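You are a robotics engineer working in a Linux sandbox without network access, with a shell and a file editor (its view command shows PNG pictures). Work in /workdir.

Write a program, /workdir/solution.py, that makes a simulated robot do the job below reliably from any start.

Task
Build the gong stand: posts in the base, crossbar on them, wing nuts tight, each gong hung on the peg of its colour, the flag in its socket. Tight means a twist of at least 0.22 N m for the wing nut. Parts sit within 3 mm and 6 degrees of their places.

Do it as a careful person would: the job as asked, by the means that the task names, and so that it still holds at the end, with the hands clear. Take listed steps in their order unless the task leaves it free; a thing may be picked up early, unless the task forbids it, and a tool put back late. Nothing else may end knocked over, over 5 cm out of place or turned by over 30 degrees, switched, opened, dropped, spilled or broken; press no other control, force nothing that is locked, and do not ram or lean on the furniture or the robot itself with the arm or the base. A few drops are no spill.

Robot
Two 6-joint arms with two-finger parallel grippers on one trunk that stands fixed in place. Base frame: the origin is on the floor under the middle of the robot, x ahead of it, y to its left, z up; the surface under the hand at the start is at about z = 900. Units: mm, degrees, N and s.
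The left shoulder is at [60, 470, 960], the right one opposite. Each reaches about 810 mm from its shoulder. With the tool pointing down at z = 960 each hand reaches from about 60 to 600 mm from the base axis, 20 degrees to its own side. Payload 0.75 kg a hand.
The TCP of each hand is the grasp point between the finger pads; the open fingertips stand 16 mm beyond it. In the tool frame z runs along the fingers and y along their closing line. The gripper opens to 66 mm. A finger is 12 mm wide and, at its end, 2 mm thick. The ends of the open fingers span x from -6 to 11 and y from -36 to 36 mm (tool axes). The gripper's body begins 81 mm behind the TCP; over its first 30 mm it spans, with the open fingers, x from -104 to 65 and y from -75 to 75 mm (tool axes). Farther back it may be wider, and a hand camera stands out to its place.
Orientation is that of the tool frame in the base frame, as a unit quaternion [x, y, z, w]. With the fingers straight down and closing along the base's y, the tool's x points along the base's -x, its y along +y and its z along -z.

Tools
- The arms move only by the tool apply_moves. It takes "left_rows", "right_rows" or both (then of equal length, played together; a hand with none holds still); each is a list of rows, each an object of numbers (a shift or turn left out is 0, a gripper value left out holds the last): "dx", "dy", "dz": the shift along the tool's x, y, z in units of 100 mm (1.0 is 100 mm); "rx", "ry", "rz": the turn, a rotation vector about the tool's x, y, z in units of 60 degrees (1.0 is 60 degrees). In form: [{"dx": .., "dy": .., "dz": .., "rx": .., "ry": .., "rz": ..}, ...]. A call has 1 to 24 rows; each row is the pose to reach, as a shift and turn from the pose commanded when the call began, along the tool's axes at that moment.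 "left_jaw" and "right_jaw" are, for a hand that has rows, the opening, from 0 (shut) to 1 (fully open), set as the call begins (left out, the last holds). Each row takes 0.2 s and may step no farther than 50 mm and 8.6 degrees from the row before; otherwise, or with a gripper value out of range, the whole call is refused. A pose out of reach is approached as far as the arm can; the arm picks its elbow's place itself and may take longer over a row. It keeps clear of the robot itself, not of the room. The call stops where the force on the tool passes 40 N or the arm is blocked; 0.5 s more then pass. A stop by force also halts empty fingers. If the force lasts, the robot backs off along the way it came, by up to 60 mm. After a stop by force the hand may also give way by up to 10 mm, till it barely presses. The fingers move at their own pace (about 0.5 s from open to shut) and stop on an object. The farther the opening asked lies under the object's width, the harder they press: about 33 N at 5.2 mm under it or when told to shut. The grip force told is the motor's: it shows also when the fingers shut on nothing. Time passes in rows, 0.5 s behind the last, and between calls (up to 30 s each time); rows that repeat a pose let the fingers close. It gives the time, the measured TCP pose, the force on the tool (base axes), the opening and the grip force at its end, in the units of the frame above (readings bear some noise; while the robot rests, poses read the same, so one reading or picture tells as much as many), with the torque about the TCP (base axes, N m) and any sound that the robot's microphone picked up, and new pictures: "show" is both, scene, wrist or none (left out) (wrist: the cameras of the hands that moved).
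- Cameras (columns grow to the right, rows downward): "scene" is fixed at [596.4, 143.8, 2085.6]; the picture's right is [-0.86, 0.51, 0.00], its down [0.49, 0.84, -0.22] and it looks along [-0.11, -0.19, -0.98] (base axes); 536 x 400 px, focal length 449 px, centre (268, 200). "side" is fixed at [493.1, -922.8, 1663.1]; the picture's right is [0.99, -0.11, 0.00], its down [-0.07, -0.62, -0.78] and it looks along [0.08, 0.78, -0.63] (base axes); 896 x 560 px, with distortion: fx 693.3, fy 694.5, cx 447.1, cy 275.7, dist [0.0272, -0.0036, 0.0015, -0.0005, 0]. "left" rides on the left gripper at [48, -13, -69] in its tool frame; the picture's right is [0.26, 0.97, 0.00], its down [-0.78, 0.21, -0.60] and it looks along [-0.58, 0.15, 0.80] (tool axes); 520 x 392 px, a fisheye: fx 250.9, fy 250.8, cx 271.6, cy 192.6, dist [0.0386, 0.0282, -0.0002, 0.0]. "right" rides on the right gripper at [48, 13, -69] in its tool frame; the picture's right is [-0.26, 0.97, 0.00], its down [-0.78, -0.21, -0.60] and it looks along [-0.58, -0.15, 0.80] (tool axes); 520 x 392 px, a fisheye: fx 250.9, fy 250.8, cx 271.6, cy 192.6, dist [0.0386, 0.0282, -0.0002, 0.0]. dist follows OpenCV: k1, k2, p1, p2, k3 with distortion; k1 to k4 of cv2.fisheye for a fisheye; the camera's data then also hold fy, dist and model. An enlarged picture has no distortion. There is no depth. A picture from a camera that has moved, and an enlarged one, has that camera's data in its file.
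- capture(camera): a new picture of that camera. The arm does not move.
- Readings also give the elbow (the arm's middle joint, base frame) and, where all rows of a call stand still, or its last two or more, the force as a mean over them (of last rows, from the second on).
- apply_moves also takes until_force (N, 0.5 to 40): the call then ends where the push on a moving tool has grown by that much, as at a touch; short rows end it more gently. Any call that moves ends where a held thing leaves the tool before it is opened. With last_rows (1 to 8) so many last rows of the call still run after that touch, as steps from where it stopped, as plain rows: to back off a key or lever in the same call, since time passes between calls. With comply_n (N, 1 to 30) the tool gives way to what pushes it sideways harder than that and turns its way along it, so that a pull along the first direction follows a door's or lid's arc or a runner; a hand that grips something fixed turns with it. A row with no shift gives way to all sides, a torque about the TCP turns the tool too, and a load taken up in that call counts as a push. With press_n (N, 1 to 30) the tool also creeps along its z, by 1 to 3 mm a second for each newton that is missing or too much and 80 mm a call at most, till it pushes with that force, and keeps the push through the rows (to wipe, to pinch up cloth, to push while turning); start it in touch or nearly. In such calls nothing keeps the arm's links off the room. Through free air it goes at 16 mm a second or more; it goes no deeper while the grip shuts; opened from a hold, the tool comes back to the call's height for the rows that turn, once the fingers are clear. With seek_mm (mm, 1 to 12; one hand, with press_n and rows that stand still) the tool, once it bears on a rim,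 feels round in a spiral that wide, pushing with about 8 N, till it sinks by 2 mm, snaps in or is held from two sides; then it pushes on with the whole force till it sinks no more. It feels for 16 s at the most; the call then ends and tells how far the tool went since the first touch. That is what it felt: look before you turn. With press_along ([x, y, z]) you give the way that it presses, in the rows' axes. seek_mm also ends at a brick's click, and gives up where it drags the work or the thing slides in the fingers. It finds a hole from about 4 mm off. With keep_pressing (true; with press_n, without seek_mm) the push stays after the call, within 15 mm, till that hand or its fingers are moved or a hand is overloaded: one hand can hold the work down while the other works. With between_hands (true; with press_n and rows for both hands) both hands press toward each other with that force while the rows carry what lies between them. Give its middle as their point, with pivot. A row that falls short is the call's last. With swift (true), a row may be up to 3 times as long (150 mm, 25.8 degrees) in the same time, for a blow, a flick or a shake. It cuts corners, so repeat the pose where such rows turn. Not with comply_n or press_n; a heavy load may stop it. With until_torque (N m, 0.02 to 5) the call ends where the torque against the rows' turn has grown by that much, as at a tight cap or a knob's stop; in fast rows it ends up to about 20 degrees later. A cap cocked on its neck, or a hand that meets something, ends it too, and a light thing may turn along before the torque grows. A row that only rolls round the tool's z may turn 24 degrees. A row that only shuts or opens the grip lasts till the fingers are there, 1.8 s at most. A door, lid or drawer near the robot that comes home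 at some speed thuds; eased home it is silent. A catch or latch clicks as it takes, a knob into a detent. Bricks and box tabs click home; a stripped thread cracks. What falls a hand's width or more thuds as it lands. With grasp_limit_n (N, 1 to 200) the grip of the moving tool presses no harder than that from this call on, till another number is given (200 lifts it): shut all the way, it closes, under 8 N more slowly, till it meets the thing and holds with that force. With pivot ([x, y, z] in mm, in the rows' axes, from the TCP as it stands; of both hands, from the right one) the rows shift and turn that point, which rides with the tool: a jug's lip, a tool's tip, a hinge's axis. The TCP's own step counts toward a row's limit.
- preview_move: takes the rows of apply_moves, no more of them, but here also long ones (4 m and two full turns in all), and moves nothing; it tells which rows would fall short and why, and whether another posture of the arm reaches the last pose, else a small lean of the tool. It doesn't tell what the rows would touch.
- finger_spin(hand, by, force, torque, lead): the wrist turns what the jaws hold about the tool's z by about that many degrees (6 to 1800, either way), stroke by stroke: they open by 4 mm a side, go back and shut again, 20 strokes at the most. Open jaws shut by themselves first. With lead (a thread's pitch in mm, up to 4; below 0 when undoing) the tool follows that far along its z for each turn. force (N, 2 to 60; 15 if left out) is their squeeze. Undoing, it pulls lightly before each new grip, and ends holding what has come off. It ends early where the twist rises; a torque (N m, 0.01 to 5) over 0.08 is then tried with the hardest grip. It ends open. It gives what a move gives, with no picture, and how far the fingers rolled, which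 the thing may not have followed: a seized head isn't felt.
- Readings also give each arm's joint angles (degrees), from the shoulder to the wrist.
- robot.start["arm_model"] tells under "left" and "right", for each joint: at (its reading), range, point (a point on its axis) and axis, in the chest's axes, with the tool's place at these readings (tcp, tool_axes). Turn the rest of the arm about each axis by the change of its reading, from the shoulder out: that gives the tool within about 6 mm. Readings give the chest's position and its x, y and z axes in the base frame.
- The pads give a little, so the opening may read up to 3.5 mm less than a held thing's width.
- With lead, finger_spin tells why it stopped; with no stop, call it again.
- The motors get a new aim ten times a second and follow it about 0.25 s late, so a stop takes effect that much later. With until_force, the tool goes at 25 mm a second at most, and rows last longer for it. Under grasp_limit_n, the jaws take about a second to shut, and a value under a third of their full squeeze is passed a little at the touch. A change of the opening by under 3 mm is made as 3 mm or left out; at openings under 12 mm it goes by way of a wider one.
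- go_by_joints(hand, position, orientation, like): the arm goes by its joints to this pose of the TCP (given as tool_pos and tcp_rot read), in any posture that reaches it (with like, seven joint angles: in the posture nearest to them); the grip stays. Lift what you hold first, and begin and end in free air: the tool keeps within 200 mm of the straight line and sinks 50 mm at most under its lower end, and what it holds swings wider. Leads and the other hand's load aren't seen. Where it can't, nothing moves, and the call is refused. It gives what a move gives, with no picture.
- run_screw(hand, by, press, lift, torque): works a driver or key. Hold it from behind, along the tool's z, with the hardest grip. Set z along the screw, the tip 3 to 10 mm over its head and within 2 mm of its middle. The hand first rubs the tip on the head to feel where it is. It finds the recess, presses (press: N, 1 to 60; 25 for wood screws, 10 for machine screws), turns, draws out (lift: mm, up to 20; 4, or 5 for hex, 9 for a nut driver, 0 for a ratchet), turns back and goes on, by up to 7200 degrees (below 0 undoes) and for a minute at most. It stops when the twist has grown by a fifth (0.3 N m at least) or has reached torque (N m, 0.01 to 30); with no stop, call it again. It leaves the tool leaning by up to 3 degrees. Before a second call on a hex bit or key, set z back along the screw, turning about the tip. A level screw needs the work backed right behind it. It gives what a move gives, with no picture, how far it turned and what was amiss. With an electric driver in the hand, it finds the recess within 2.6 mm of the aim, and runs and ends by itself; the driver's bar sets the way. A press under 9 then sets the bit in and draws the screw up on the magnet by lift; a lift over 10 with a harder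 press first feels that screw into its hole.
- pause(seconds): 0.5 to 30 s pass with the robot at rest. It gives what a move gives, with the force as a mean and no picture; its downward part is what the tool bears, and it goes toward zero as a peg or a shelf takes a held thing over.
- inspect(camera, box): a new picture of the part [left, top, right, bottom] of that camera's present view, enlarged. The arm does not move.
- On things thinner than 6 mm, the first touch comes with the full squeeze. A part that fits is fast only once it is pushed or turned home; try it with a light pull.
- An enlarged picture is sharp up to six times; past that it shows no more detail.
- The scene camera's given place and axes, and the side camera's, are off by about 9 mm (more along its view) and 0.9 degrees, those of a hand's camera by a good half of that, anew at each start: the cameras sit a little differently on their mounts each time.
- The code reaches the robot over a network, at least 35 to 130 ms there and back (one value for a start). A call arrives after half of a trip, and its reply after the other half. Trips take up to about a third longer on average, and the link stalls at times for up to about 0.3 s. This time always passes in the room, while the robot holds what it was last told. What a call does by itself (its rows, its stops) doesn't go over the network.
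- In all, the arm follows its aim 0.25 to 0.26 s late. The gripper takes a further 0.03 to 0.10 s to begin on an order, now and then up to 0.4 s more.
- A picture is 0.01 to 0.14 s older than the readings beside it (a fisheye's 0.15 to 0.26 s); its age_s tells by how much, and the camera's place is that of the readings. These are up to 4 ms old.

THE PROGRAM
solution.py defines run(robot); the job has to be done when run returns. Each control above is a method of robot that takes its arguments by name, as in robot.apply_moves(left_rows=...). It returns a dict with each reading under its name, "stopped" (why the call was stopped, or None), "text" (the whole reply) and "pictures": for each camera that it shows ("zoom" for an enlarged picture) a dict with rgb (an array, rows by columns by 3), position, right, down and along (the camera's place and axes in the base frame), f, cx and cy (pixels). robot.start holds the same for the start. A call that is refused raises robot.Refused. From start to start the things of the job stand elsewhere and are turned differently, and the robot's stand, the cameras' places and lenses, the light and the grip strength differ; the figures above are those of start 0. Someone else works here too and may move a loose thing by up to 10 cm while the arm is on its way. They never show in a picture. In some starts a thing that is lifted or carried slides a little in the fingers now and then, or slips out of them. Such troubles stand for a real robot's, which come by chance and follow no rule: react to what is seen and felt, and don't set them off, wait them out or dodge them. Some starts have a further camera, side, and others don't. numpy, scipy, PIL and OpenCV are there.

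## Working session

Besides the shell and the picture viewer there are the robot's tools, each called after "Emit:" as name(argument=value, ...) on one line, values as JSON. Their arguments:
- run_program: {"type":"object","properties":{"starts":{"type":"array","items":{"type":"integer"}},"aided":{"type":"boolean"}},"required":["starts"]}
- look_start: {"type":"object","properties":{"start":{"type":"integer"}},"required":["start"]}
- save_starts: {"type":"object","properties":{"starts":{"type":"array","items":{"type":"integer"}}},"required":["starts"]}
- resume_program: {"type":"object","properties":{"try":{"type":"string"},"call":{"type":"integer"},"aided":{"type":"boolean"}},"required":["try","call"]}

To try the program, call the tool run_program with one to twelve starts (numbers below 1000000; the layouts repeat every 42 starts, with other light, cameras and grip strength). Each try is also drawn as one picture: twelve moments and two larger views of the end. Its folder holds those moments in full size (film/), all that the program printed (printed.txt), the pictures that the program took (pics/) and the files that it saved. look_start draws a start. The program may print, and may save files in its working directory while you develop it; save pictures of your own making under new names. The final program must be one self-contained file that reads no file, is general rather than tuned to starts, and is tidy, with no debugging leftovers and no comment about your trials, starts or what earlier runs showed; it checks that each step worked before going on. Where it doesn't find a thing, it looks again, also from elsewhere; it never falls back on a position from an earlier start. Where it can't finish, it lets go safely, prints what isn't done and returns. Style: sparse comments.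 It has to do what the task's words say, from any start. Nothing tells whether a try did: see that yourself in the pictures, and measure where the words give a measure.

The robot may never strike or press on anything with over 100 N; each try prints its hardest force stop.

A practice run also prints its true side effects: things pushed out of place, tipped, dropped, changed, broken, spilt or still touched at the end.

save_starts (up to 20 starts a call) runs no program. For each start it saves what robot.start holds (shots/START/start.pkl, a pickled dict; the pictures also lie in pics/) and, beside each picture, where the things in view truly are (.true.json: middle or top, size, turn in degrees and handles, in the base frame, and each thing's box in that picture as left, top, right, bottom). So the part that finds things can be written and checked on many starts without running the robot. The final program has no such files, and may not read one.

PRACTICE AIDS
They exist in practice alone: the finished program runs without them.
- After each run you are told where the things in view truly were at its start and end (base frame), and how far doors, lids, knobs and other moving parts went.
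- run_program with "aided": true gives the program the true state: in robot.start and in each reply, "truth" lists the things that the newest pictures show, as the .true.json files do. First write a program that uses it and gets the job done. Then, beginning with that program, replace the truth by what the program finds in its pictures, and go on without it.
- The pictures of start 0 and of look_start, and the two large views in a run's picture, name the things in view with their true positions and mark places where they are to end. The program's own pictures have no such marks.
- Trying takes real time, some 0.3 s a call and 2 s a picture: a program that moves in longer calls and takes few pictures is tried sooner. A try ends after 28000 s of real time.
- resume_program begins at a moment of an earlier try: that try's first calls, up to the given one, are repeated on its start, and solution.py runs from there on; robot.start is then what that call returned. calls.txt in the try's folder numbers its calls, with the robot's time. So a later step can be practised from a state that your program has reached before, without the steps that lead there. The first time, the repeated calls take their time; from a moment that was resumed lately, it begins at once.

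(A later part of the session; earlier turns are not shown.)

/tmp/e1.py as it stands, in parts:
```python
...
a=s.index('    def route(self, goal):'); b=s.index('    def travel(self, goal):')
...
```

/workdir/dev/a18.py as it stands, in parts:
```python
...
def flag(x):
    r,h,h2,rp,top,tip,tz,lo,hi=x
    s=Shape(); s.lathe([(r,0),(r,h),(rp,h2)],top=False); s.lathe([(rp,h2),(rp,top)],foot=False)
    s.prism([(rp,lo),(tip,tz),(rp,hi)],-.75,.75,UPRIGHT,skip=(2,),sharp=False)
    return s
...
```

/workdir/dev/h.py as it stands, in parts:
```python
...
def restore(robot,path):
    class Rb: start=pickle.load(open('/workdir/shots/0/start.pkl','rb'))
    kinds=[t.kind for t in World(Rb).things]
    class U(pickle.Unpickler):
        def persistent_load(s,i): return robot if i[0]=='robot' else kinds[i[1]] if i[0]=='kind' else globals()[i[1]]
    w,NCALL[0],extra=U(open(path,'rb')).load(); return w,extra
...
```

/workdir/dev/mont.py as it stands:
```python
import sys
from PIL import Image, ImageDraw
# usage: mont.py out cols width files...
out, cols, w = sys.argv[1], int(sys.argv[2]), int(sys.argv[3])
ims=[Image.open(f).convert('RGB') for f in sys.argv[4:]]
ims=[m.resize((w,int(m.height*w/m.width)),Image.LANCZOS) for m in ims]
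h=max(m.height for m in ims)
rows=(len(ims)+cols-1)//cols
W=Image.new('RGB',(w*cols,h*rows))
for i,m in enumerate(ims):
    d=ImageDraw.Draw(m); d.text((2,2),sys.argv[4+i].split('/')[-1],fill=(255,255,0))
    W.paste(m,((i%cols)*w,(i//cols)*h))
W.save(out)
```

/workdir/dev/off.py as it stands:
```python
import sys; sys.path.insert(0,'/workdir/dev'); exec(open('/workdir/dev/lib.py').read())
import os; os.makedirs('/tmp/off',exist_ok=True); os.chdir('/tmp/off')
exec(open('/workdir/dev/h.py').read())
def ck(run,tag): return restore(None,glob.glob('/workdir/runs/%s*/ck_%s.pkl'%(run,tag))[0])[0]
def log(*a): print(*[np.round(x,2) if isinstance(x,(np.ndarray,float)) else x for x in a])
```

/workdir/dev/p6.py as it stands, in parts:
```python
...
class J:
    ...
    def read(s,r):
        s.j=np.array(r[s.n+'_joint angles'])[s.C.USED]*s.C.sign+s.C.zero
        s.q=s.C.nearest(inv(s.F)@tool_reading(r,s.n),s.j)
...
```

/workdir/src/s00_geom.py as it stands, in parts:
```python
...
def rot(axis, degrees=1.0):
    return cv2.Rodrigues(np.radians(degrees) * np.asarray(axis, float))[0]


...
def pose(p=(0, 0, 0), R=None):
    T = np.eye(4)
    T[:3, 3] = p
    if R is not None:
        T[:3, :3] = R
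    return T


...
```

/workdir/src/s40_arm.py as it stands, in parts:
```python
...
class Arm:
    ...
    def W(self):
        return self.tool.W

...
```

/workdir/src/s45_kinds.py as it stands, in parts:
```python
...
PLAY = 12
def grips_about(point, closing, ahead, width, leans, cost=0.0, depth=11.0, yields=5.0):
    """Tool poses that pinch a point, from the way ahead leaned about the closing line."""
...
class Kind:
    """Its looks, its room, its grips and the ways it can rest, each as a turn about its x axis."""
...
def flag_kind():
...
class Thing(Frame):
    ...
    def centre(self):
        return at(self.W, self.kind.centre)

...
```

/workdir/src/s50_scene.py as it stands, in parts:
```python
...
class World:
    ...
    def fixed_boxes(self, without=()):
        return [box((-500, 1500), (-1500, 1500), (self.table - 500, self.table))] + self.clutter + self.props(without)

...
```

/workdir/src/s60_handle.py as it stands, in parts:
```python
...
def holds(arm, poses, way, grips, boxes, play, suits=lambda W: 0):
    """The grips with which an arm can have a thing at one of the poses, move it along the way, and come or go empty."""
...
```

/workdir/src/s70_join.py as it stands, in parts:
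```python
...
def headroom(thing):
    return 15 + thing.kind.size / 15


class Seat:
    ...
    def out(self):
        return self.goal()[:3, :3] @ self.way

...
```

View /workdir/runs/033_start48/film.png

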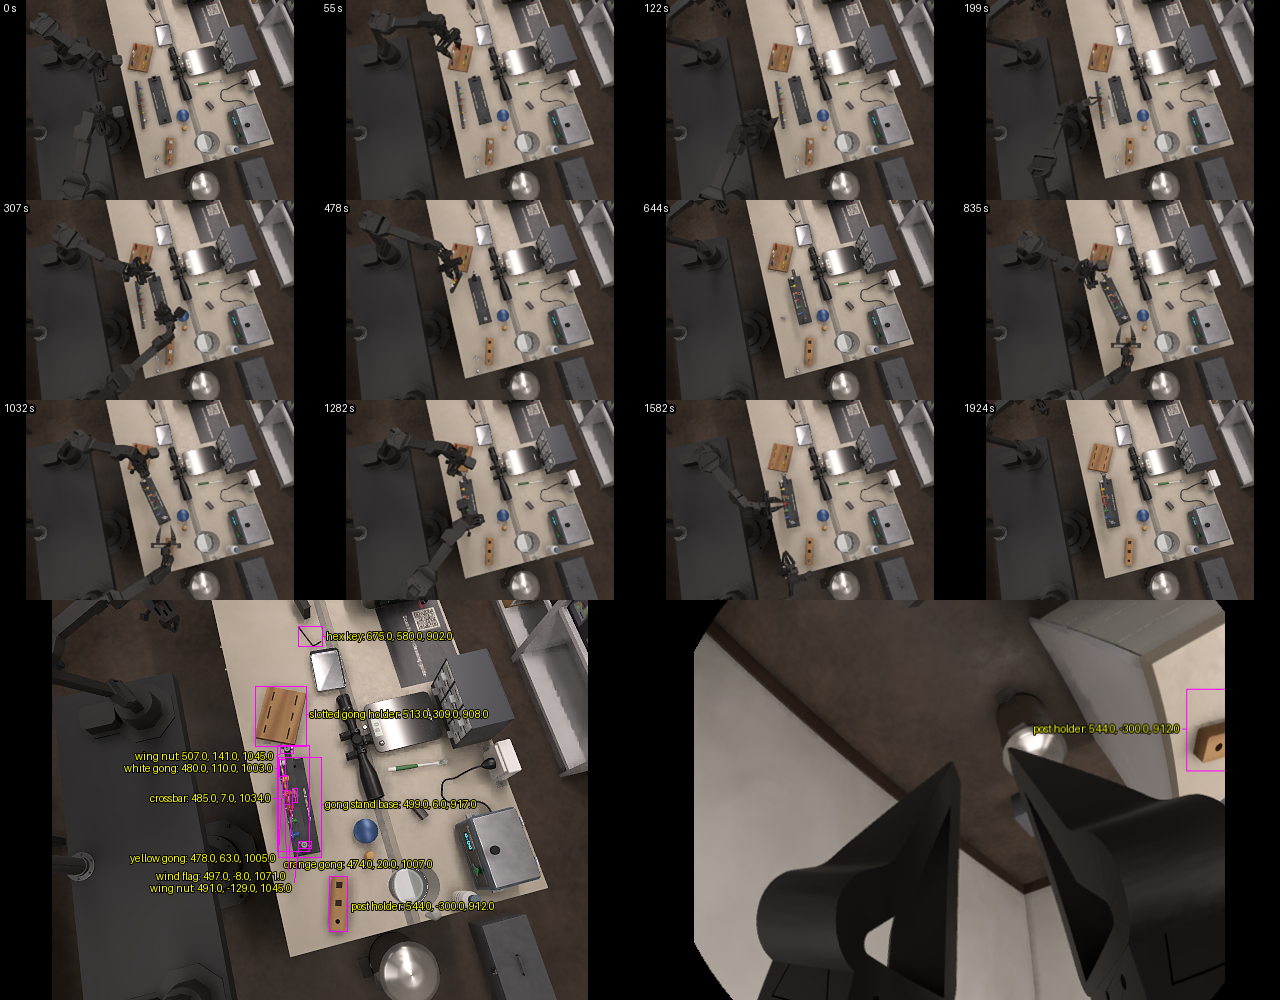

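```bash
cd /workdir/dev; grep -n -A14 "^def flag_shape" ../src/s15_parts.py; cat > f1.py <<'E'
exec(open('/workdir/dev/off.py').read())
import sys
def grips_for(zs,tstep,lstep):
    g=[]
    for z in zs:
        for turn in range(0,180,tstep): g+=grips_about(z*Z,rot(Z,turn)@X,-Z,12,range(-105,106,lstep))
    return g
k0=flag_kind(); k1=Kind(k0.shape,k0.boxes,grips_for((27,32,38),15,15),(90,-90),rolls=True)
print(len(k0.grips),len(k1.grips))
for f in sorted(glob.glob('/workdir/runs/03[0-3]_start*/ck_13.pkl')):
    w=restore(None,f)[0]; bar=w.bar; out=[]
    for kind,angs in ((k0,(0,)),(k0,(-4,0,4)),(k1,(-4,0,4))):
        w.flag.kind=kind
        goals=[bar.W@pose(14*Z,rot(Z,a)) for a in angs]; boxes=w.fixed_boxes([w.flag])
        st=[h for a in w.arms for h in holds(a,[w.flag.W],35*Z,kind.grips,boxes,PLAY)]
        en=[h for a in w.arms for h in holds(a,goals,(13.5+headroom(w.flag))*Z,kind.grips,boxes,6)]
        ch=sorted(a.cost+b.cost for a in st for b in en if a.arm is b.arm and a.grip is b.grip)
        out.append((len(ch),round(ch[0]) if ch else None,len([h for h in en if h.arm.side<0]),len([h for h in en if h.arm.side>0])))
    print(f.split('/')[3],w.base.centre[:2].round(),out,flush=True)
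E
timeout 500 python3 f1.py
```

```text
69:def flag_shape():
70-    s = Shape()
71-    s.lathe([(2.5, 0), (4, 2), (4, 14)], top=False)
72-    s.lathe([(6, 14), (6, 40.2), (2, 44)], top=False)
73-    s.lathe([(2, 44), (2, 75)], foot=False)
74-    s.prism([(2, 50), (36.2, 62), (2, 74.4)], -.75, .75, UPRIGHT, skip=(2,), sharp=False)
75-    return s
76-
77-
78-def holder_shape(sx, sy, sz):
79-    s = Shape()
80-    s.block(sx, sy, 0, sz, trim=6, sharp=False)
81-    return s
82-
83-
302 658
030_start15 [441.  -7.] [(10, 13, 46, 61), (12, 10, 54, 75), (12, 10, 79, 147)]
030_start17 [477. -66.] [(13, 9, 63, 8), (13, 9, 69, 14), (30, 8, 118, 47)]
030_start18 [481. -11.] [(3, 13, 45, 52), (5, 13, 54, 61), (8, 13, 77, 118)]
030_start20 [392.  18.] [(7, 11, 37, 85), (7, 10, 46, 97), (8, 10, 69, 199)]
030_start8 [425. -52.] [(14, 9, 58, 43), (15, 9, 65, 55), (26, 8, 105, 113)]
030_start9 [499. -12.] [(6, 23, 44, 43), (7, 22, 50, 57), (5, 15, 72, 112)]
031_start21 [479.  53.] [(2, 23, 26, 84), (2, 22, 31, 93), (3, 21, 45, 190)]
031_start23 [503.  25.] [(0, None, 26, 75), (0, None, 35, 88), (0, None, 51, 169)]
031_start24 [527. -96.] [(13, 8, 59, 8), (16, 8, 68, 15), (27, 7, 113, 37)]
032_start21 [478.  50.] [(1, 26, 25, 84), (2, 24, 35, 96), (2, 24, 56, 190)]
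032_start23 [503.  25.] [(0, None, 25, 68), (1, 74, 34, 82), (0, None, 54, 159)]
032_start27 [523. -46.] [(3, 13, 52, 29), (4, 13, 60, 37), (8, 13, 90, 74)]
032_start28 [391. -42.] [(14, 8, 59, 60), (16, 8, 67, 72), (29, 7, 111, 153)]
032_start7 [503.  13.] [(2, 22, 32, 53), (5, 15, 43, 63), (8, 15, 64, 119)]
033_start43 [407. -41.] [(16, 8, 53, 57), (17, 8, 61, 70), (22, 8, 93, 138)]
033_start44 [502.   4.] [(0, None, 29, 58), (2, 31, 44, 65), (4, 20, 67, 122)]
033_start45 [498. -37.] [(10, 11, 49, 35), (12, 11, 61, 46), (14, 11, 91, 98)]
033_start46 [503.  23.] [(1, 34, 19, 62), (1, 25, 27, 78), (2, 25, 44, 145)]
033_start47 [469. -72.] [(15, 8, 63, 9), (16, 8, 70, 15), (33, 7, 120, 46)]
033_start48 [503.   9.] [(2, 24, 29, 58), (5, 20, 44, 65), (8, 17, 66, 122)]
033_start52 [ 388. -103.] [(21, 8, 70, 26), (23, 8, 79, 41), (53, 6, 146, 98)]
033_start53 [455.  52.] [(2, 32, 27, 78), (2, 31, 33, 91), (2, 31, 48, 183)]
```

Emit:
run_program(starts=[54,55,56,57,58,59,60,61])

```text
start 54: the program ran to its end; ended at 1608 s after 918 calls; force stops 0; side effects: none; picture: runs/034_start54/film.png
truly, at the start (base frame, mm): gong stand base middle [443.0, 14.0, 917.0], turned -89.0 degrees; square post middle [379.0, -250.0, 974.0], turned -96.0 degrees; square post middle [374.0, -300.0, 974.0], turned -96.0 degrees; white gong middle [374.0, 294.0, 942.0], turned -98.0 degrees; yellow gong middle [441.0, 226.0, 940.0], turned -98.0 degrees; orange gong middle [457.0, 341.0, 938.0], turned -98.0 degrees; red gong middle [382.0, 352.0, 936.0], turned -98.0 degrees; green gong middle [449.0, 283.0, 935.0], turned -98.0 degrees; blue gong middle [365.0, 237.0, 933.0], turned -98.0 degrees; crossbar middle [337.0, 19.0, 914.0], turned -85.0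 degrees; wind flag middle [367.0, -366.0, 942.0], turned -96.0 degrees; wing nut middle [288.0, -226.0, 908.0], turned -85.0 degrees; wing nut middle [513.0, -188.0, 908.0], turned 15.0 degrees; slotted gong holder middle [411.0, 289.0, 908.0], turned -98.0 degrees; post holder middle [374.0, -300.0, 912.0], turned -96.0 degrees; wax tin lid middle [575.0, -120.0, 919.0], turned -90.0 degrees
truly, at the end (base frame, mm): gong stand base middle [443.0, 14.0, 917.0], turned -89.0 degrees; square post middle [440.0, 149.0, 977.0], turned 178.0 degrees; square post middle [445.0, -121.0, 977.0], turned -91.0 degrees; white gong middle [415.0, 116.0, 1003.0], turned -88.0 degrees; yellow gong middle [416.0, 69.0, 1005.0], turned -88.0 degrees; orange gong middle [417.0, 26.0, 1007.0], turned -89.0 degrees; red gong middle [417.0, -14.0, 1009.0], turned -89.0 degrees; green gong middle [419.0, -52.0, 1011.0], turned -89.0 degrees; blue gong middle [419.0, -89.0, 1012.0], turned 91.0 degrees; crossbar middle [429.0, 14.0, 1034.0], turned -89.0 degrees; wind flag middle [442.0, -1.0, 1071.0], turned -89.0 degrees; wing nut middle [445.0, -121.0, 1045.0], turned 160.0 degrees; wing nut middle [440.0, 149.0, 1045.0], turned 103.0 degrees; post holder middle [373.0, -302.0, 912.0], turned -96.0 degrees; hex key middle [575.0, 580.0, 902.0], turned -70.0 degrees; slotted gong holder middle [409.0, 290.0, 908.0], turned -99.0 degrees
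The gong stand is built.
troubles [] sim 1608.4
calls 918 real 1766

start 55: the program ran to its end; ended at 1794 s after 965 calls; force stops 0; side effects: none; picture: runs/034_start55/film.png
truly, at the start (base frame, mm): gong stand base middle [454.0, -89.0, 917.0], turned -90.0 degrees; square post middle [388.0, -352.0, 974.0], turned -87.0 degrees; square post middle [391.0, -402.0, 974.0], turned -87.0 degrees; white gong middle [381.0, 174.0, 942.0], turned -84.0 degrees; yellow gong middle [463.0, 125.0, 940.0], turned -84.0 degrees; orange gong middle [450.0, 240.0, 938.0], turned -84.0 degrees; red gong middle [375.0, 232.0, 936.0], turned -84.0 degrees; green gong middle [457.0, 182.0, 935.0], turned -84.0 degrees; blue gong middle [387.0, 117.0, 933.0], turned -84.0 degrees; crossbar middle [348.0, -86.0, 914.0], turned -96.0 degrees; wind flag middle [395.0, -468.0, 942.0], turned -87.0 degrees; wing nut middle [301.0, -288.0, 908.0], turned -111.0 degrees; wing nut middle [464.0, -303.0, 908.0], turned -116.0 degrees; slotted gong holder middle [419.0, 178.0, 908.0], turned -84.0 degrees; post holder middle [391.0, -402.0, 912.0], turned -87.0 degrees; wax tin lid middle [575.0, -220.0, 919.0], turned -90.0 degrees
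truly, at the end (base frame, mm): gong stand base middle [434.0, -88.0, 917.0], turned -82.0 degrees; square post middle [415.0, 46.0, 977.0], turned 5.0 degrees; square post middle [452.0, -222.0, 977.0], turned 95.0 degrees; white gong middle [394.0, 9.0, 1003.0], turned -82.0 degrees; yellow gong middle [401.0, -37.0, 1005.0], turned -82.0 degrees; orange gong middle [407.0, -80.0, 1007.0], turned 98.0 degrees; red gong middle [412.0, -119.0, 1009.0], turned 99.0 degrees; green gong middle [418.0, -157.0, 1011.0], turned 98.0 degrees; blue gong middle [423.0, -193.0, 1012.0], turned -82.0 degrees; crossbar middle [420.0, -90.0, 1034.0], turned -82.0 degrees; wind flag middle [435.0, -103.0, 1071.0], turned -79.0 degrees; wing nut middle [415.0, 45.0, 1045.0], turned 89.0 degrees; wing nut middle [452.0, -222.0, 1045.0], turned 103.0 degrees; post holder middle [390.0, -403.0, 912.0], turned -87.0 degrees; slotted gong holder middle [419.0, 178.0, 908.0], turned -84.0 degrees; measuring jug middle [650.0, -415.0, 972.0], turned -70.0 degrees
Gave up: the left arm was held up: it fell short.
The left hand can't withdraw yet: the left arm was held up: it fell short.
The left hand can't withdraw yet: the left arm was held up: it fell short.
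Not done: the flag in its socket.
troubles [('Slipped the blue gong slipped from the right', 1), ("Trouble the flag didn't stay in its place re", 1), ('NoWay the left arm was held up: it fell shor', 8)] sim 1794.1
calls 965 real 1915

start 56: the program ran to its end; ended at 1777 s after 1016 calls; force stops 0; side effects: none; picture: runs/034_start56/film.png
truly, at the start (base frame, mm): gong stand base middle [563.0, 13.0, 917.0], turned -90.0 degrees; square post middle [530.0, -212.0, 974.0], turned -80.0 degrees; square post middle [539.0, -262.0, 974.0], turned -80.0 degrees; white gong middle [470.0, 316.0, 942.0], turned -98.0 degrees; yellow gong middle [538.0, 249.0, 940.0], turned -98.0 degrees; orange gong middle [553.0, 364.0, 938.0], turned -98.0 degrees; red gong middle [478.0, 374.0, 936.0], turned -98.0 degrees; green gong middle [545.0, 306.0, 935.0], turned -98.0 degrees; blue gong middle [462.0, 259.0, 933.0], turned -98.0 degrees; crossbar middle [448.0, 30.0, 914.0], turned 77.0 degrees; wind flag middle [550.0, -327.0, 942.0], turned -80.0 degrees; wing nut middle [625.0, -390.0, 908.0], turned 161.0 degrees; wing nut middle [430.0, -355.0, 908.0], turned -162.0 degrees; empty rifle magazine middle [675.0, 685.0, 927.0], turned -78.0 degrees
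truly, at the end (base frame, mm): gong stand base middle [498.0, 4.0, 917.0], turned -90.0 degrees; square post middle [499.0, 140.0, 977.0], turned -3.0 degrees; square post middle [497.0, -131.0, 977.0], turned 177.0 degrees; white gong middle [472.0, 107.0, 1003.0], turned -90.0 degrees; yellow gong middle [473.0, 60.0, 1005.0], turned -90.0 degrees; orange gong middle [473.0, 17.0, 1007.0], turned -90.0 degrees; red gong middle [472.0, -23.0, 1009.0], turned -90.0 degrees; green gong middle [473.0, -61.0, 1011.0], turned 89.0 degrees; blue gong middle [472.0, -98.0, 1012.0], turned 90.0 degrees; crossbar middle [484.0, 5.0, 1034.0], turned -90.0 degrees; wind flag middle [497.0, -13.0, 1070.0], turned -90.0 degrees; wing nut middle [497.0, -131.0, 1045.0], turned 78.0 degrees; wing nut middle [499.0, 140.0, 1045.0], turned 87.0 degrees; slotted gong holder middle [507.0, 312.0, 908.0], turned -98.0 degrees; hex key middle [675.0, 580.0, 902.0], turned -70.0 degrees
truly, parts that move: top store unit drawer slides from 0 (shut) to 475 (open) mm: 0 at the start, 0 to 0 on the way, 0 at the end
The gong stand is built.
troubles [('Lost the crossbar is not where it was though', 1)] sim 1776.5
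calls 1016 real 1898

start 57: the program ran to its end; ended at 1648 s after 925 calls; force stops 0; side effects: none; picture: runs/034_start57/film.png
truly, at the start (base frame, mm): gong stand base middle [454.0, -10.0, 917.0], turned -92.0 degrees; square post middle [435.0, -242.0, 974.0], turned -95.0 degrees; square post middle [431.0, -292.0, 974.0], turned -95.0 degrees; white gong middle [387.0, 340.0, 942.0], turned -109.0 degrees; yellow gong middle [440.0, 260.0, 940.0], turned -109.0 degrees; orange gong middle [478.0, 370.0, 938.0], turned -109.0 degrees; red gong middle [407.0, 395.0, 936.0], turned -109.0 degrees; green gong middle [459.0, 315.0, 935.0], turned -109.0 degrees; blue gong middle [368.0, 286.0, 933.0], turned -109.0 degrees; crossbar middle [352.0, 10.0, 914.0], turned -90.0 degrees; wind flag middle [425.0, -358.0, 942.0], turned -95.0 degrees; wing nut middle [302.0, -38.0, 908.0], turned 90.0 degrees; wing nut middle [328.0, -187.0, 908.0], turned -75.0 degrees; slotted gong holder middle [423.0, 328.0, 908.0], turned -109.0 degrees; post holder middle [431.0, -292.0, 912.0], turned -95.0 degrees; rifle scope middle [625.0, 142.0, 929.0], turned -88.0 degrees
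truly, at the end (base frame, mm): gong stand base middle [454.0, -10.0, 917.0], turned -92.0 degrees; square post middle [459.0, 125.0, 977.0], turned -5.0 degrees; square post middle [448.0, -145.0, 977.0], turned -95.0 degrees; white gong middle [433.0, 94.0, 1003.0], turned -92.0 degrees; yellow gong middle [432.0, 47.0, 1005.0], turned -93.0 degrees; orange gong middle [429.0, 4.0, 1007.0], turned -93.0 degrees; red gong middle [428.0, -36.0, 1009.0], turned -93.0 degrees; green gong middle [425.0, -74.0, 1011.0], turned -93.0 degrees; blue gong middle [424.0, -111.0, 1012.0], turned 87.0 degrees; crossbar middle [441.0, -9.0, 1034.0], turned -93.0 degrees; wind flag middle [453.0, -25.0, 1071.0], turned -93.0 degrees; wing nut middle [459.0, 125.0, 1045.0], turned 68.0 degrees; wing nut middle [448.0, -145.0, 1045.0], turned 160.0 degrees; slotted gong holder middle [422.0, 328.0, 908.0], turned -109.0 degrees; hex key middle [575.0, 580.0, 902.0], turned -70.0 degrees; post holder middle [429.0, -292.0, 912.0], turned -95.0 degrees
truly, parts that move: top store unit drawer slides from 0 (shut) to 475 (open) mm: 0 at the start, 0 to 0 on the way, 0 at the end; kitchen scale tare button slides from 0 (shut) to 2 (open) mm: -0 at the start, -0 to -0 on the way, -0 at the end
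The gong stand is built.
troubles [('Slipped the crossbar slipped from the right ', 1)] sim 1648.1
calls 925 real 1811

start 58: the program ran to its end; ended at 1621 s after 933 calls; force stops 0; side effects: none; picture: runs/034_start58/film.png
truly, at the start (base frame, mm): gong stand base middle [527.0, 22.0, 917.0], turned -92.0 degrees; square post middle [539.0, -247.0, 974.0], turned -83.0 degrees; square post middle [545.0, -297.0, 974.0], turned -83.0 degrees; white gong middle [431.0, 332.0, 942.0], turned -91.0 degrees; yellow gong middle [506.0, 273.0, 940.0], turned -91.0 degrees; orange gong middle [508.0, 389.0, 938.0], turned -91.0 degrees; red gong middle [432.0, 390.0, 936.0], turned -91.0 degrees; green gong middle [507.0, 331.0, 935.0], turned -91.0 degrees; blue gong middle [430.0, 274.0, 933.0], turned -91.0 degrees; crossbar middle [417.0, 33.0, 914.0], turned -94.0 degrees; wind flag middle [552.0, -363.0, 942.0], turned -83.0 degrees; wing nut middle [357.0, -161.0, 908.0], turned 84.0 degrees; wing nut middle [459.0, -197.0, 908.0], turned -56.0 degrees; slotted gong holder middle [469.0, 332.0, 908.0], turned -91.0 degrees; wax tin lid middle [625.0, -120.0, 919.0], turned -90.0 degrees; paste wax tin middle [625.0, -120.0, 910.0], turned -90.0 degrees
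truly, at the end (base frame, mm): gong stand base middle [507.0, 22.0, 917.0], turned -94.0 degrees; square post middle [516.0, 157.0, 977.0], turned -6.0 degrees; square post middle [497.0, -113.0, 977.0], turned -97.0 degrees; white gong middle [490.0, 126.0, 1003.0], turned -94.0 degrees; yellow gong middle [487.0, 79.0, 1005.0], turned -94.0 degrees; orange gong middle [483.0, 36.0, 1007.0], turned -94.0 degrees; red gong middle [480.0, -4.0, 1009.0], turned -94.0 degrees; green gong middle [477.0, -42.0, 1011.0], turned -94.0 degrees; blue gong middle [475.0, -79.0, 1012.0], turned -93.0 degrees; crossbar middle [494.0, 23.0, 1034.0], turned -94.0 degrees; wind flag middle [522.0, 22.0, 1071.0], turned -4.0 degrees; wing nut middle [516.0, 157.0, 1045.0], turned 68.0 degrees; wing nut middle [497.0, -113.0, 1045.0], turned 145.0 degrees; slotted gong holder middle [468.0, 332.0, 908.0], turned -91.0 degrees; hex key middle [625.0, 580.0, 902.0], turned -70.0 degrees; empty rifle magazine middle [625.0, 685.0, 927.0], turned -78.0 degrees
truly, parts that move: kitchen scale tare button slides from 0 (shut) to 2 (open) mm: -0 at the start, -0 to -0 on the way, -0 at the end
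The gong stand is built.
troubles [] sim 1620.6
calls 933 real 1784

start 59: the program ran to its end; ended at 1698 s after 993 calls; force stops 0; side effects: none; picture: runs/034_start59/film.png
truly, at the start (base frame, mm): gong stand base middle [530.0, -100.0, 917.0], turned -90.0 degrees; square post middle [523.0, -315.0, 974.0], turned -79.0 degrees; square post middle [533.0, -364.0, 974.0], turned -79.0 degrees; white gong middle [435.0, 207.0, 942.0], turned -105.0 degrees; yellow gong middle [494.0, 131.0, 940.0], turned -105.0 degrees; orange gong middle [523.0, 244.0, 938.0], turned -105.0 degrees; red gong middle [450.0, 263.0, 936.0], turned -105.0 degrees; green gong middle [509.0, 187.0, 935.0], turned -105.0 degrees; blue gong middle [420.0, 151.0, 933.0], turned -105.0 degrees; crossbar middle [424.0, -135.0, 914.0], turned -88.0 degrees; wind flag middle [546.0, -429.0, 942.0], turned -79.0 degrees; wing nut middle [348.0, -148.0, 908.0], turned 111.0 degrees; wing nut middle [406.0, -408.0, 908.0], turned -29.0 degrees; empty rifle magazine middle [625.0, 585.0, 927.0], turned -78.0 degrees; post holder middle [533.0, -364.0, 912.0], turned -79.0 degrees; wax tin lid middle [625.0, -220.0, 919.0], turned -90.0 degrees
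truly, at the end (base frame, mm): gong stand base middle [474.0, -69.0, 917.0], turned -71.0 degrees; square post middle [431.0, 59.0, 977.0], turned -74.0 degrees; square post middle [517.0, -197.0, 977.0], turned 16.0 degrees; white gong middle [418.0, 20.0, 1003.0], turned -71.0 degrees; yellow gong middle [432.0, -25.0, 1005.0], turned 108.0 degrees; orange gong middle [446.0, -65.0, 1007.0], turned 109.0 degrees; red gong middle [459.0, -103.0, 1009.0], turned 108.0 degrees; green gong middle [471.0, -139.0, 1011.0], turned 109.0 degrees; blue gong middle [483.0, -174.0, 1012.0], turned 109.0 degrees; crossbar middle [461.0, -73.0, 1034.0], turned -71.0 degrees; wind flag middle [477.0, -83.0, 1071.0], turned -71.0 degrees; wing nut middle [430.0, 59.0, 1045.0], turned 98.0 degrees; wing nut middle [517.0, -197.0, 1045.0], turned 159.0 degrees; post holder middle [533.0, -365.0, 912.0], turned -79.0 degrees; empty rifle magazine middle [625.0, 585.0, 927.0], turned -78.0 degrees; hex key middle [625.0, 480.0, 902.0], turned -70.0 degrees
truly, parts that move: top store unit drawer slides from 0 (shut) to 475 (open) mm: 0 at the start, 0 to 0 on the way, 0 at the end
The gong stand is built.
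troubles [] sim 1697.7
calls 993 real 1850

start 60: the program ran to its end; ended at 1716 s after 961 calls; force stops 0; side effects: none; picture: runs/034_start60/film.png
truly, at the start (base frame, mm): gong stand base middle [476.0, -17.0, 917.0], turned 89.0 degrees; square post middle [415.0, -225.0, 974.0], turned -75.0 degrees; square post middle [428.0, -274.0, 974.0], turned -75.0 degrees; white gong middle [354.0, 288.0, 942.0], turned -86.0 degrees; yellow gong middle [434.0, 236.0, 940.0], turned -86.0 degrees; orange gong middle [426.0, 351.0, 938.0], turned -86.0 degrees; red gong middle [350.0, 346.0, 936.0], turned -86.0 degrees; green gong middle [430.0, 294.0, 935.0], turned -86.0 degrees; blue gong middle [358.0, 230.0, 933.0], turned -86.0 degrees; crossbar middle [355.0, 2.0, 914.0], turned -76.0 degrees; wind flag middle [445.0, -338.0, 942.0], turned -76.0 degrees; wing nut middle [293.0, -349.0, 908.0], turned -88.0 degrees; wing nut middle [317.0, -195.0, 908.0], turned 78.0 degrees; slotted gong holder middle [392.0, 291.0, 908.0], turned -86.0 degrees; post holder middle [428.0, -274.0, 912.0], turned -75.0 degrees; wax tin lid middle [575.0, -120.0, 919.0], turned -90.0 degrees
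truly, at the end (base frame, mm): gong stand base middle [476.0, -17.0, 917.0], turned 89.0 degrees; square post middle [478.0, 118.0, 977.0], turned -3.0 degrees; square post middle [475.0, -153.0, 977.0], turned 177.0 degrees; white gong middle [452.0, 86.0, 1003.0], turned -90.0 degrees; yellow gong middle [453.0, 38.0, 1005.0], turned -90.0 degrees; orange gong middle [451.0, -5.0, 1007.0], turned -91.0 degrees; red gong middle [451.0, -45.0, 1009.0], turned -90.0 degrees; green gong middle [450.0, -82.0, 1011.0], turned -90.0 degrees; blue gong middle [449.0, -120.0, 1012.0], turned 89.0 degrees; crossbar middle [463.0, -17.0, 1034.0], turned -91.0 degrees; wind flag middle [476.0, -31.0, 1071.0], turned -90.0 degrees; wing nut middle [475.0, -153.0, 1045.0], turned 136.0 degrees; wing nut middle [477.0, 118.0, 1045.0], turned 90.0 degrees; slotted gong holder middle [391.0, 291.0, 908.0], turned -86.0 degrees; hex key middle [575.0, 580.0, 902.0], turned -70.0 degrees; empty rifle magazine middle [575.0, 685.0, 927.0], turned -78.0 degrees
truly, parts that move: top store unit drawer slides from 0 (shut) to 475 (open) mm: 0 at the start, 0 to 0 on the way, 0 at the end
The gong stand is built.
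troubles [('Lost the crossbar is not where it was though', 1)] sim 1716.2
calls 961 real 1867

start 61: the program ran to its end; ended at 1825 s after 1025 calls; force stops 0; side effects: none; picture: runs/034_start61/film.png
truly, at the start (base frame, mm): gong stand base middle [521.0, -100.0, 917.0], turned -86.0 degrees; square post middle [543.0, -328.0, 974.0], turned -111.0 degrees; square post middle [525.0, -375.0, 974.0], turned -111.0 degrees; white gong middle [439.0, 236.0, 942.0], turned -108.0 degrees; yellow gong middle [494.0, 158.0, 940.0], turned -108.0 degrees; orange gong middle [529.0, 268.0, 938.0], turned -108.0 degrees; red gong middle [457.0, 292.0, 936.0], turned -108.0 degrees; green gong middle [512.0, 213.0, 935.0], turned -108.0 degrees; blue gong middle [421.0, 181.0, 933.0], turned -108.0 degrees; crossbar middle [395.0, -83.0, 914.0], turned 97.0 degrees; wind flag middle [501.0, -437.0, 942.0], turned -111.0 degrees; wing nut middle [408.0, -422.0, 908.0], turned 128.0 degrees; wing nut middle [409.0, -339.0, 908.0], turned -27.0 degrees; post holder middle [525.0, -375.0, 912.0], turned -111.0 degrees; empty rifle magazine middle [625.0, 585.0, 927.0], turned -78.0 degrees; wax tin lid middle [625.0, -220.0, 919.0], turned -90.0 degrees
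truly, at the end (base frame, mm): gong stand base middle [470.0, -85.0, 917.0], turned -69.0 degrees; square post middle [421.0, 41.0, 977.0], turned -71.0 degrees; square post middle [519.0, -211.0, 977.0], turned -72.0 degrees; white gong middle [409.0, 1.0, 1003.0], turned -68.0 degrees; yellow gong middle [426.0, -43.0, 1005.0], turned 111.0 degrees; orange gong middle [441.0, -83.0, 1007.0], turned 112.0 degrees; red gong middle [456.0, -121.0, 1009.0], turned 111.0 degrees; green gong middle [470.0, -156.0, 1011.0], turned 111.0 degrees; blue gong middle [484.0, -190.0, 1012.0], turned 111.0 degrees; crossbar middle [457.0, -90.0, 1034.0], turned -68.0 degrees; wind flag middle [476.0, -102.0, 1070.0], turned -69.0 degrees; wing nut middle [518.0, -211.0, 1045.0], turned 154.0 degrees; wing nut middle [421.0, 41.0, 1045.0], turned 108.0 degrees; post holder middle [525.0, -375.0, 912.0], turned -111.0 degrees; empty rifle magazine middle [625.0, 585.0, 927.0], turned -78.0 degrees; hex key middle [625.0, 480.0, 902.0], turned -70.0 degrees
truly, parts that move: top store unit drawer slides from 0 (shut) to 475 (open) mm: 0 at the start, 0 to 0 on the way, 0 at the end
The gong stand is built.
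troubles [] sim 1824.8
calls 1025 real 1923
```

```bash
cd /workdir/runs; sed -n '/STEP 13/,$p' 034_start55/log.txt | cut -c1-230 | head -64; tail -14 034_start55/moves.txt | cut -d' ' -f1-17 | cut -c1-200
```

```text
[886 1600/1708] STEP 13 the flag in its socket
[886 1600/1712] plan 3.7s flag ('right', 4.4, array([ 0.4,  0.6, -0.7]), array([-5., -9., 37.])) ('right', 3.9, array([ 0.4,  0.6, -0.7]), array([-5., -9., 37.]))
[892 1617/1721]   fit right flag q 0.86 sup 119 [-0.2 -4.  -1.   2.4 -0.1  0.4] sd [3.4 3.2 2.2 3.5 3.5 4.9]
[897 1622/1724]   fit right flag q 0.86 sup 119 [1.1 1.  0.1 0.3 0.2 0.3] sd [1.2 1.1 1.2 1.2 1.3 1.3]
[902 1629/1728] closed right flag 10.5 12
[904 1631/1731]   fit right flag q 0.87 sup 105 [ 0.   0.  -0.2 -0.1 -0.3  0. ] sd [2.6 1.7 2.3 2.7 4.  2.3]
[904 1631/1737] plan 5.5s flag ('right', 0.0, array([ 0.4,  0.6, -0.7]), array([-5., -9., 37.])) ('right', 4.6, array([ 0.4,  0.6, -0.7]), array([-5., -9., 37.]))
[916 1676/1773]   fit right flag q 0.86 sup 104 [ 0.   0.3 -1.  -0.2  0.   2.1] sd [2.5 1.4 2.5 1.9 3.8 1.4]
[917 1681/1777] seat watch  [ 0.1 -1.4 34.4] [-0.5 -3.1 -0.7] doubt 1.3
[918 1681/1778]   fit right crossbar q 0.98 sup 23 [-0.   0.  -0.1  0.3  0.8  0.1] sd [1.3 1.3 1.2 1.  1.1 1. ]
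[918 1681/1778]   fit right flag q 0.86 sup 71 [-0.1 -0.  -0.   0.   0.8  0.8] sd [1.1 1.  1.7 1.1 1.6 1.2]
[919 1681/1779]   fit left crossbar q 0.59 sup 241 [-1.6 -0.6  1.   0.1 -0.1 -0.3] sd [1.5 1.3 1.5 1.  1.1 1. ]
[919 1681/1780]   fit left flag q 0.66 sup 33 [-0.4 -0.1 -0.  -0.   0.3  0. ] sd [1.2 1.3 1.6 1.1 1.4 1.1]
[920 1684/1781] seat hover (19.5, 1.5) [-0.2  0.5 19.9] [ 0.5  0.8 -0.1] doubt 0.7
[921 1684/1782]   fit right crossbar q 0.91 sup 31 [-0.2 -0.5 -0.5  0.   0.4 -0.4] sd [1.  1.3 1.1 1.  1.1 1. ]
[921 1684/1782]   fit right flag q 0.80 sup 73 [ 0.  -0.  -0.4  0.1 -0.4  1. ] sd [1.  1.  1.1 1.  1.1 1.1]
[922 1684/1784]   fit left crossbar q 0.60 sup 221 [ 1.3 -0.3 -0.7  0.3 -0.2  0.2] sd [1.  1.2 1.1 1.  1.1 1. ]
[922 1684/1784]   fit left flag q 0.58 sup 31 [ 0.1  0.1 -0.9  0.1  0.2  0. ] sd [1.9 2.  1.9 1.1 1.2 1.2]
[923 1686/1785] seat hover (19.5, 1.5) [-0.8  0.6 18.2] [2.1 4.  1. ] doubt 1.4
[927 1704/1804] seat watch  [-0.8 -0.2 20.8] [ 0.1  0.9 -0.2] doubt 1.4
[928 1704/1805]   fit right crossbar q 0.94 sup 31 [-0.4  0.2 -0.4 -0.3  0.8  0. ] sd [1.2 1.9 1.3 1.1 1.4 1.1]
[928 1704/1806]   fit right flag q 0.80 sup 74 [ 0.   0.  -0.3  0.1 -0.4  1. ] sd [1.  1.  1.1 1.  1.  1.1]
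[929 1704/1807]   fit left crossbar q 0.70 sup 118 [-0.5 -0.2  0.2  0.1 -0.1 -0.2] sd [1.3 1.5 1.4 1.1 1.3 1. ]
[929 1704/1807]   fit left flag q 0.45 sup 25 [ 0.1 -0.3 -1.1 -0.1 -0.  -0. ] sd [1.2 1.1 1.1 1.1 1.1 1.1]
[929 1704/1807]   fit left flag q 0.48 sup 23 [-0.  -0.3 -0.9  0.1  0.1 -0. ] sd [1.2 1.1 1.1 1.1 1.1 1.1]
[929 1704/1808]   fit left flag q 0.47 sup 25 [ 1.1 -0.3 -1.5 -0.1 -0.5 -0. ] sd [3.1 3.  3.  3.  3.  3. ]
[929 1704/1808]   fit left flag q 0.48 sup 23 [ 0.6 -0.3 -1.8  0.1 -0.4 -0. ] sd [3.1 3.  3.  3.  3.  3. ]
[931 1708/1810] seat hover (16.0,) [-0.3 -0.2 15.8] [-1.7 -3.3 -1.3] doubt 0.4
[933 1709/1812]   fit right crossbar q 0.91 sup 41 [ 0.2 -0.4 -0.5 -0.   0.2  0.2] sd [1.2 1.2 1.2 1.1 1.2 1. ]
[933 1709/1812]   fit right flag q 0.84 sup 90 [ 0.2  0.  -0.5  0.1 -0.2  0.7] sd [1.2 1.1 1.1 1.3 1.5 1.2]
[934 1709/1814]   fit left crossbar q 0.72 sup 112 [-0.9  0.5 -0.5 -0.1 -0.   0. ] sd [1.2 1.1 1.1 1.  1.1 1. ]
[934 1709/1814]   fit left flag q 0.65 sup 18 [ 0.3 -0.3  0.6  0.1 -0.1 -0. ] sd [1.3 1.1 1.2 1.1 1.2 1.2]
[934 1709/1814] seat touched  [ 0.6 -0.2  4.3] [ 2.5  3.7 -0.2] doubt 0.4
[939 1715/1824]   fit right crossbar q 0.91 sup 48 [ 0.7  0.   0.1 -0.4  0.7 -0.1] sd [1.2 1.2 1.1 1.  1.2 1. ]
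[939 1715/1824]   fit right flag q 0.82 sup 90 [ 0.3  0.1 -0.7  0.2  0.2  0.5] sd [1.2 1.1 1.2 1.3 1.6 1.3]
[940 1715/1826]   fit left crossbar q 0.74 sup 114 [-0.6  0.2  0.  -0.1  0.3  0.1] sd [1.2 1.1 1.1 1.  1.1 1. ]
[940 1715/1826]   fit left flag q 0.79 sup 19 [ 0.   0.  -1.  -0.1  0.   0. ] sd [1.3 1.  1.1 1.1 1.2 1.2]
[940 1715/1826] seat touched  [0.6 0.2 0. ] [-0.7  1.3  4.2] doubt 0.4
[944 1721/1834]   fit right crossbar q 0.71 sup 218 [-0.4  0.1 -0.1  0.3  0.3  0.1] sd [1.3 1.2 1.2 1.  1.2 1. ]
[944 1721/1834]   fit right flag q 0.64 sup 81 [-3.7 -0.2 -2.7 -0.7 -2.4  2.1] sd [2.6 2.5 1.7 2.7 2.7 3.9]
[945 1721/1836]   fit left crossbar q 0.68 sup 148 [-0.   0.  -0.2 -0.  -0.1  0.2] sd [1.3 1.1 1.1 1.  1.1 1. ]
[945 1721/1836]   fit left flag q 0.29 sup 33 [ 0.7 -0.2 -1.8 -0.3  0.3  0.1] sd [1.3 1.1 1.6 1.1 1.3 1.4]
[945 1721/1836]   fit left flag q 0.80 sup 87 [ 5.9 -0.  -9.7 -0.5  1.7  2.3] sd [3.1 3.  3.2 3.1 3.1 3.2]
[945 1721/1836] TROUBLE Trouble the flag didn't stay in its place release<set_flag<attempt<attempt 
[945 1721/1836] STEP 13 the flag in its socket
[945 1721/1839] plan 3.2s flag ('right', 2.4, array([ 0.4,  0.8, -0.5]), array([ -6., -10.,  34.])) ('right', 2.6, array([ 0.4,  0.8, -0.5]), array([ -6., -10.,  34.]))
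[947 1730/1845] TROUBLE NoWay the left arm was held up: it fell short follow<travel<park<go<reach_for<pick<bring<fetch<set_flag<attempt<attempt 
[947 1730/1845] STEP 13 the flag in its socket
[947 1730/1848] plan 3.0s flag ('right', 2.4, array([ 0.4,  0.8, -0.5]), array([ -6., -10.,  34.])) ('right', 2.7, array([ 0.4,  0.8, -0.5]), array([ -6., -10.,  34.]))
[949 1736/1851] TROUBLE NoWay the left arm was held up: it fell short follow<travel<park<go<reach_for<pick<bring<fetch<set_flag<attempt<attempt 
[949 1736/1851] STEP 13 the flag in its socket
[949 1736/1854] plan 3.0s flag ('right', 2.4, array([ 0.4,  0.8, -0.5]), array([ -6., -10.,  34.])) ('right', 2.7, array([ 0.4,  0.8, -0.5]), array([ -6., -10.,  34.]))
[951 1743/1859] TROUBLE NoWay the left arm was held up: it fell short follow<travel<park<go<reach_for<pick<bring<fetch<set_flag<attempt<attempt 
[951 1743/1859] STEP 13 the flag in its socket
[951 1743/1862] plan 3.3s flag ('right', 2.4, array([ 0.4,  0.8, -0.5]), array([ -6., -10.,  34.])) ('right', 2.7, array([ 0.4,  0.8, -0.5]), array([ -6., -10.,  34.]))
[953 1750/1868] TROUBLE NoWay the left arm was held up: it fell short follow<travel<park<go<reach_for<pick<bring<fetch<set_flag<attempt<attempt 
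[953 1750/1868] STEP 13 the flag in its socket
[953 1750/1871] plan 3.0s flag ('right', 2.4, array([ 0.4,  0.8, -0.5]), array([ -6., -10.,  34.])) ('right', 2.7, array([ 0.4,  0.8, -0.5]), array([ -6., -10.,  34.]))
[955 1755/1874] TROUBLE NoWay the left arm was held up: it fell short follow<travel<park<go<reach_for<pick<bring<fetch<set_flag<attempt<attempt 
[955 1755/1874] STEP 13 the flag in its socket
[955 1755/1877] plan 3.0s flag ('right', 2.4, array([ 0.4,  0.8, -0.5]), array([ -6., -10.,  34.])) ('right', 2.7, array([ 0.4,  0.8, -0.5]), array([ -6., -10.,  34.]))
[957 1761/1881] TROUBLE NoWay the left arm was held up: it fell short follow<travel<park<go<reach_for<pick<bring<fetch<set_flag<attempt<attempt 
[957 1761/1881] STEP 13 the flag in its socket
[957 1761/1884] plan 3.2s flag ('right', 2.4, array([ 0.4,  0.8, -0.5]), array([ -6., -10.,  34.])) ('right', 2.7, array([ 0.4,  0.8, -0.5]), array([ -6., -10.,  34.]))
951 1 -95.622 37.647 60.448 -82.906 -73.49 -33.238 -95.622 38.813 61.076 -83.299 -73.431 -33.238 -1.2 -1.4 0.0
952 -1 66.73 43.517 31.541 -49.218 99.84 -99.496 66.33 44.672 29.584 -49.116 100.86 -100.27 0.6 -1.0 -0.7
953 1 -95.605 37.493 60.569 -82.912 -73.47 -33.204 -95.605 38.657 61.196 -83.306 -73.411 -33.204 -0.2 -0.7 -0.1
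954 -1 66.73 43.517 31.541 -49.218 99.84 -99.496 66.343 44.803 29.455 -49.117 100.868 -100.261 0.2 0.0 -1.0
955 1 -95.555 37.469 60.534 -82.871 -73.482 -33.217 -95.555 38.632 61.161 -83.264 -73.423 -33.217 -0.2 -1.9 -0.4
956 -1 66.73 43.517 31.541 -49.218 99.84 -99.496 66.357 44.976 29.204 -49.172 101.026 -100.366 -0.7 -0.6 -0.2
957 1 -95.559 37.375 60.631 -82.871 -73.487 -33.219 -95.559 38.538 61.259 -83.264 -73.428 -33.219 -0.8 -1.1 0.0
958 -1 66.73 43.517 31.541 -49.218 99.84 -99.496 66.36 44.972 29.226 -49.123 101.015 -100.364 -1.0 0.1 0.6
959 1 -95.538 37.312 60.64 -82.883 -73.459 -33.164 -95.538 38.473 61.268 -83.276 -73.401 -33.164 0.9 -0.9 0.0
960 -1 66.73 43.517 31.541 -49.218 99.84 -99.496 66.4 45.017 29.109 -49.14 101.092 -100.394 -0.1 -0.3 -0.6
961 1 -95.538 37.29 60.559 -82.913 -73.447 -33.058 -95.538 38.452 61.187 -83.307 -73.389 -33.058 1.5 0.3 0.9
962 1 -95.546 37.28 60.538 -82.946 -73.566 -33.129 -95.546 38.442 61.165 -83.34 -73.508 -33.129 -0.4 -1.0 -1.2
963 1 -95.546 37.277 60.524 -82.951 -73.564 -33.112 -95.546 38.438 61.152 -83.345 -73.507 -33.112 0.8 -0.2 -0.3
965 -1 -25.171 -14.741 96.748 0.248 94.556 0.676 -25.629 -14.011 96.096 0.679 95.482 -0.131 1.8 -0.5 1.1
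```

```bash
cd /workdir/runs/034_start55; python3 /workdir/dev/mont.py /workdir/pics/m.png 3 420 f0940_left_flag.jpg f0944_right_flag.jpg f0945_left_flag.jpg f0945_left_crossbar.jpg $(ls film/* | tail -2) && ls film | tail -3; awk '$1>=903 && $1<=950' moves.txt | cut -d' ' -f1-14 | awk '{printf "%s %s aim",$1,$2; for(i=3;i<=8;i++) printf " %.0f",$i; printf " | q"; for(i=9;i<=14;i++) printf " %.0f",$i; print ""}'; grep -E "^ *9(0[4-9]|1[0-7]|2[3-7]) " calls.txt
```

```text
09_1287s.png
10_1508s.png
11_1794s.png
903 -1 aim 23 -10 127 125 -40 84 | q 23 -9 128 125 -40 85
905 1 aim -31 21 65 -53 -14 44 | q -31 23 66 -53 -14 43
908 1 aim 25 -15 96 -0 95 0 | q 25 -14 96 -0 95 1
910 -1 aim 38 -6 114 68 -14 36 | q 38 -6 115 67 -14 36
915 -1 aim 63 42 36 -48 94 -102 | q 63 42 38 -48 94 -101
917 1 aim -19 19 105 -100 72 6 | q -18 19 105 -99 72 6
920 -1 aim 63 42 39 -48 93 -99 | q 63 43 39 -48 93 -99
923 -1 aim 63 40 40 -48 93 -98 | q 63 42 41 -48 92 -98
924 1 aim -57 11 97 -88 14 -23 | q -57 12 98 -90 14 -21
927 1 aim -91 41 59 -88 -73 -31 | q -91 42 61 -88 -72 -31
930 -1 aim 63 42 40 -48 93 -98 | q 63 42 41 -48 92 -98
931 -1 aim 63 42 39 -48 93 -98 | q 63 42 40 -48 93 -98
932 -1 aim 63 40 43 -48 91 -96 | q 63 42 44 -48 91 -96
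935 -1 aim 63 40 44 -48 90 -96 | q 63 42 44 -47 90 -96
936 -1 aim 63 41 45 -48 90 -95 | q 63 42 44 -47 90 -95
937 -1 aim 63 41 45 -48 89 -95 | q 63 42 44 -48 90 -95
938 -1 aim 63 41 46 -48 89 -94 | q 63 42 44 -48 90 -95
941 -1 aim 63 42 43 -48 91 -96 | q 63 43 41 -48 92 -97
942 -1 aim 63 42 43 -48 91 -96 | q 63 43 41 -48 92 -97
943 -1 aim 67 44 32 -49 100 -99 | q 66 44 30 -49 101 -100
946 -1 aim 67 44 32 -49 100 -99 | q 66 45 29 -49 101 -100
947 1 aim -96 38 60 -83 -74 -33 | q -96 39 61 -83 -73 -33
948 -1 aim 67 44 32 -49 100 -99 | q 66 45 29 -49 101 -100
949 1 aim -96 38 60 -83 -74 -33 | q -96 39 61 -83 -73 -33
950 -1 aim 67 44 32 -49 100 -99 | q 66 45 29 -49 101 -100
904 1630.8 s inspect
905 1639.2 s apply_moves
906 1640.5 s go_by_joints
907 1646.0 s apply_moves
908 1646.8 s apply_moves
909 1652.4 s apply_moves
910 1654.3 s apply_moves
911 1655.7 s go_by_joints
912 1661.1 s apply_moves
913 1666.5 s apply_moves
914 1672.0 s apply_moves
915 1676.2 s apply_moves
916 1676.3 s inspect
917 1681.2 s apply_moves
923 1686.3 s apply_moves
924 1696.1 s apply_moves
925 1697.4 s go_by_joints
926 1702.8 s apply_moves
927 1704.5 s apply_moves
```

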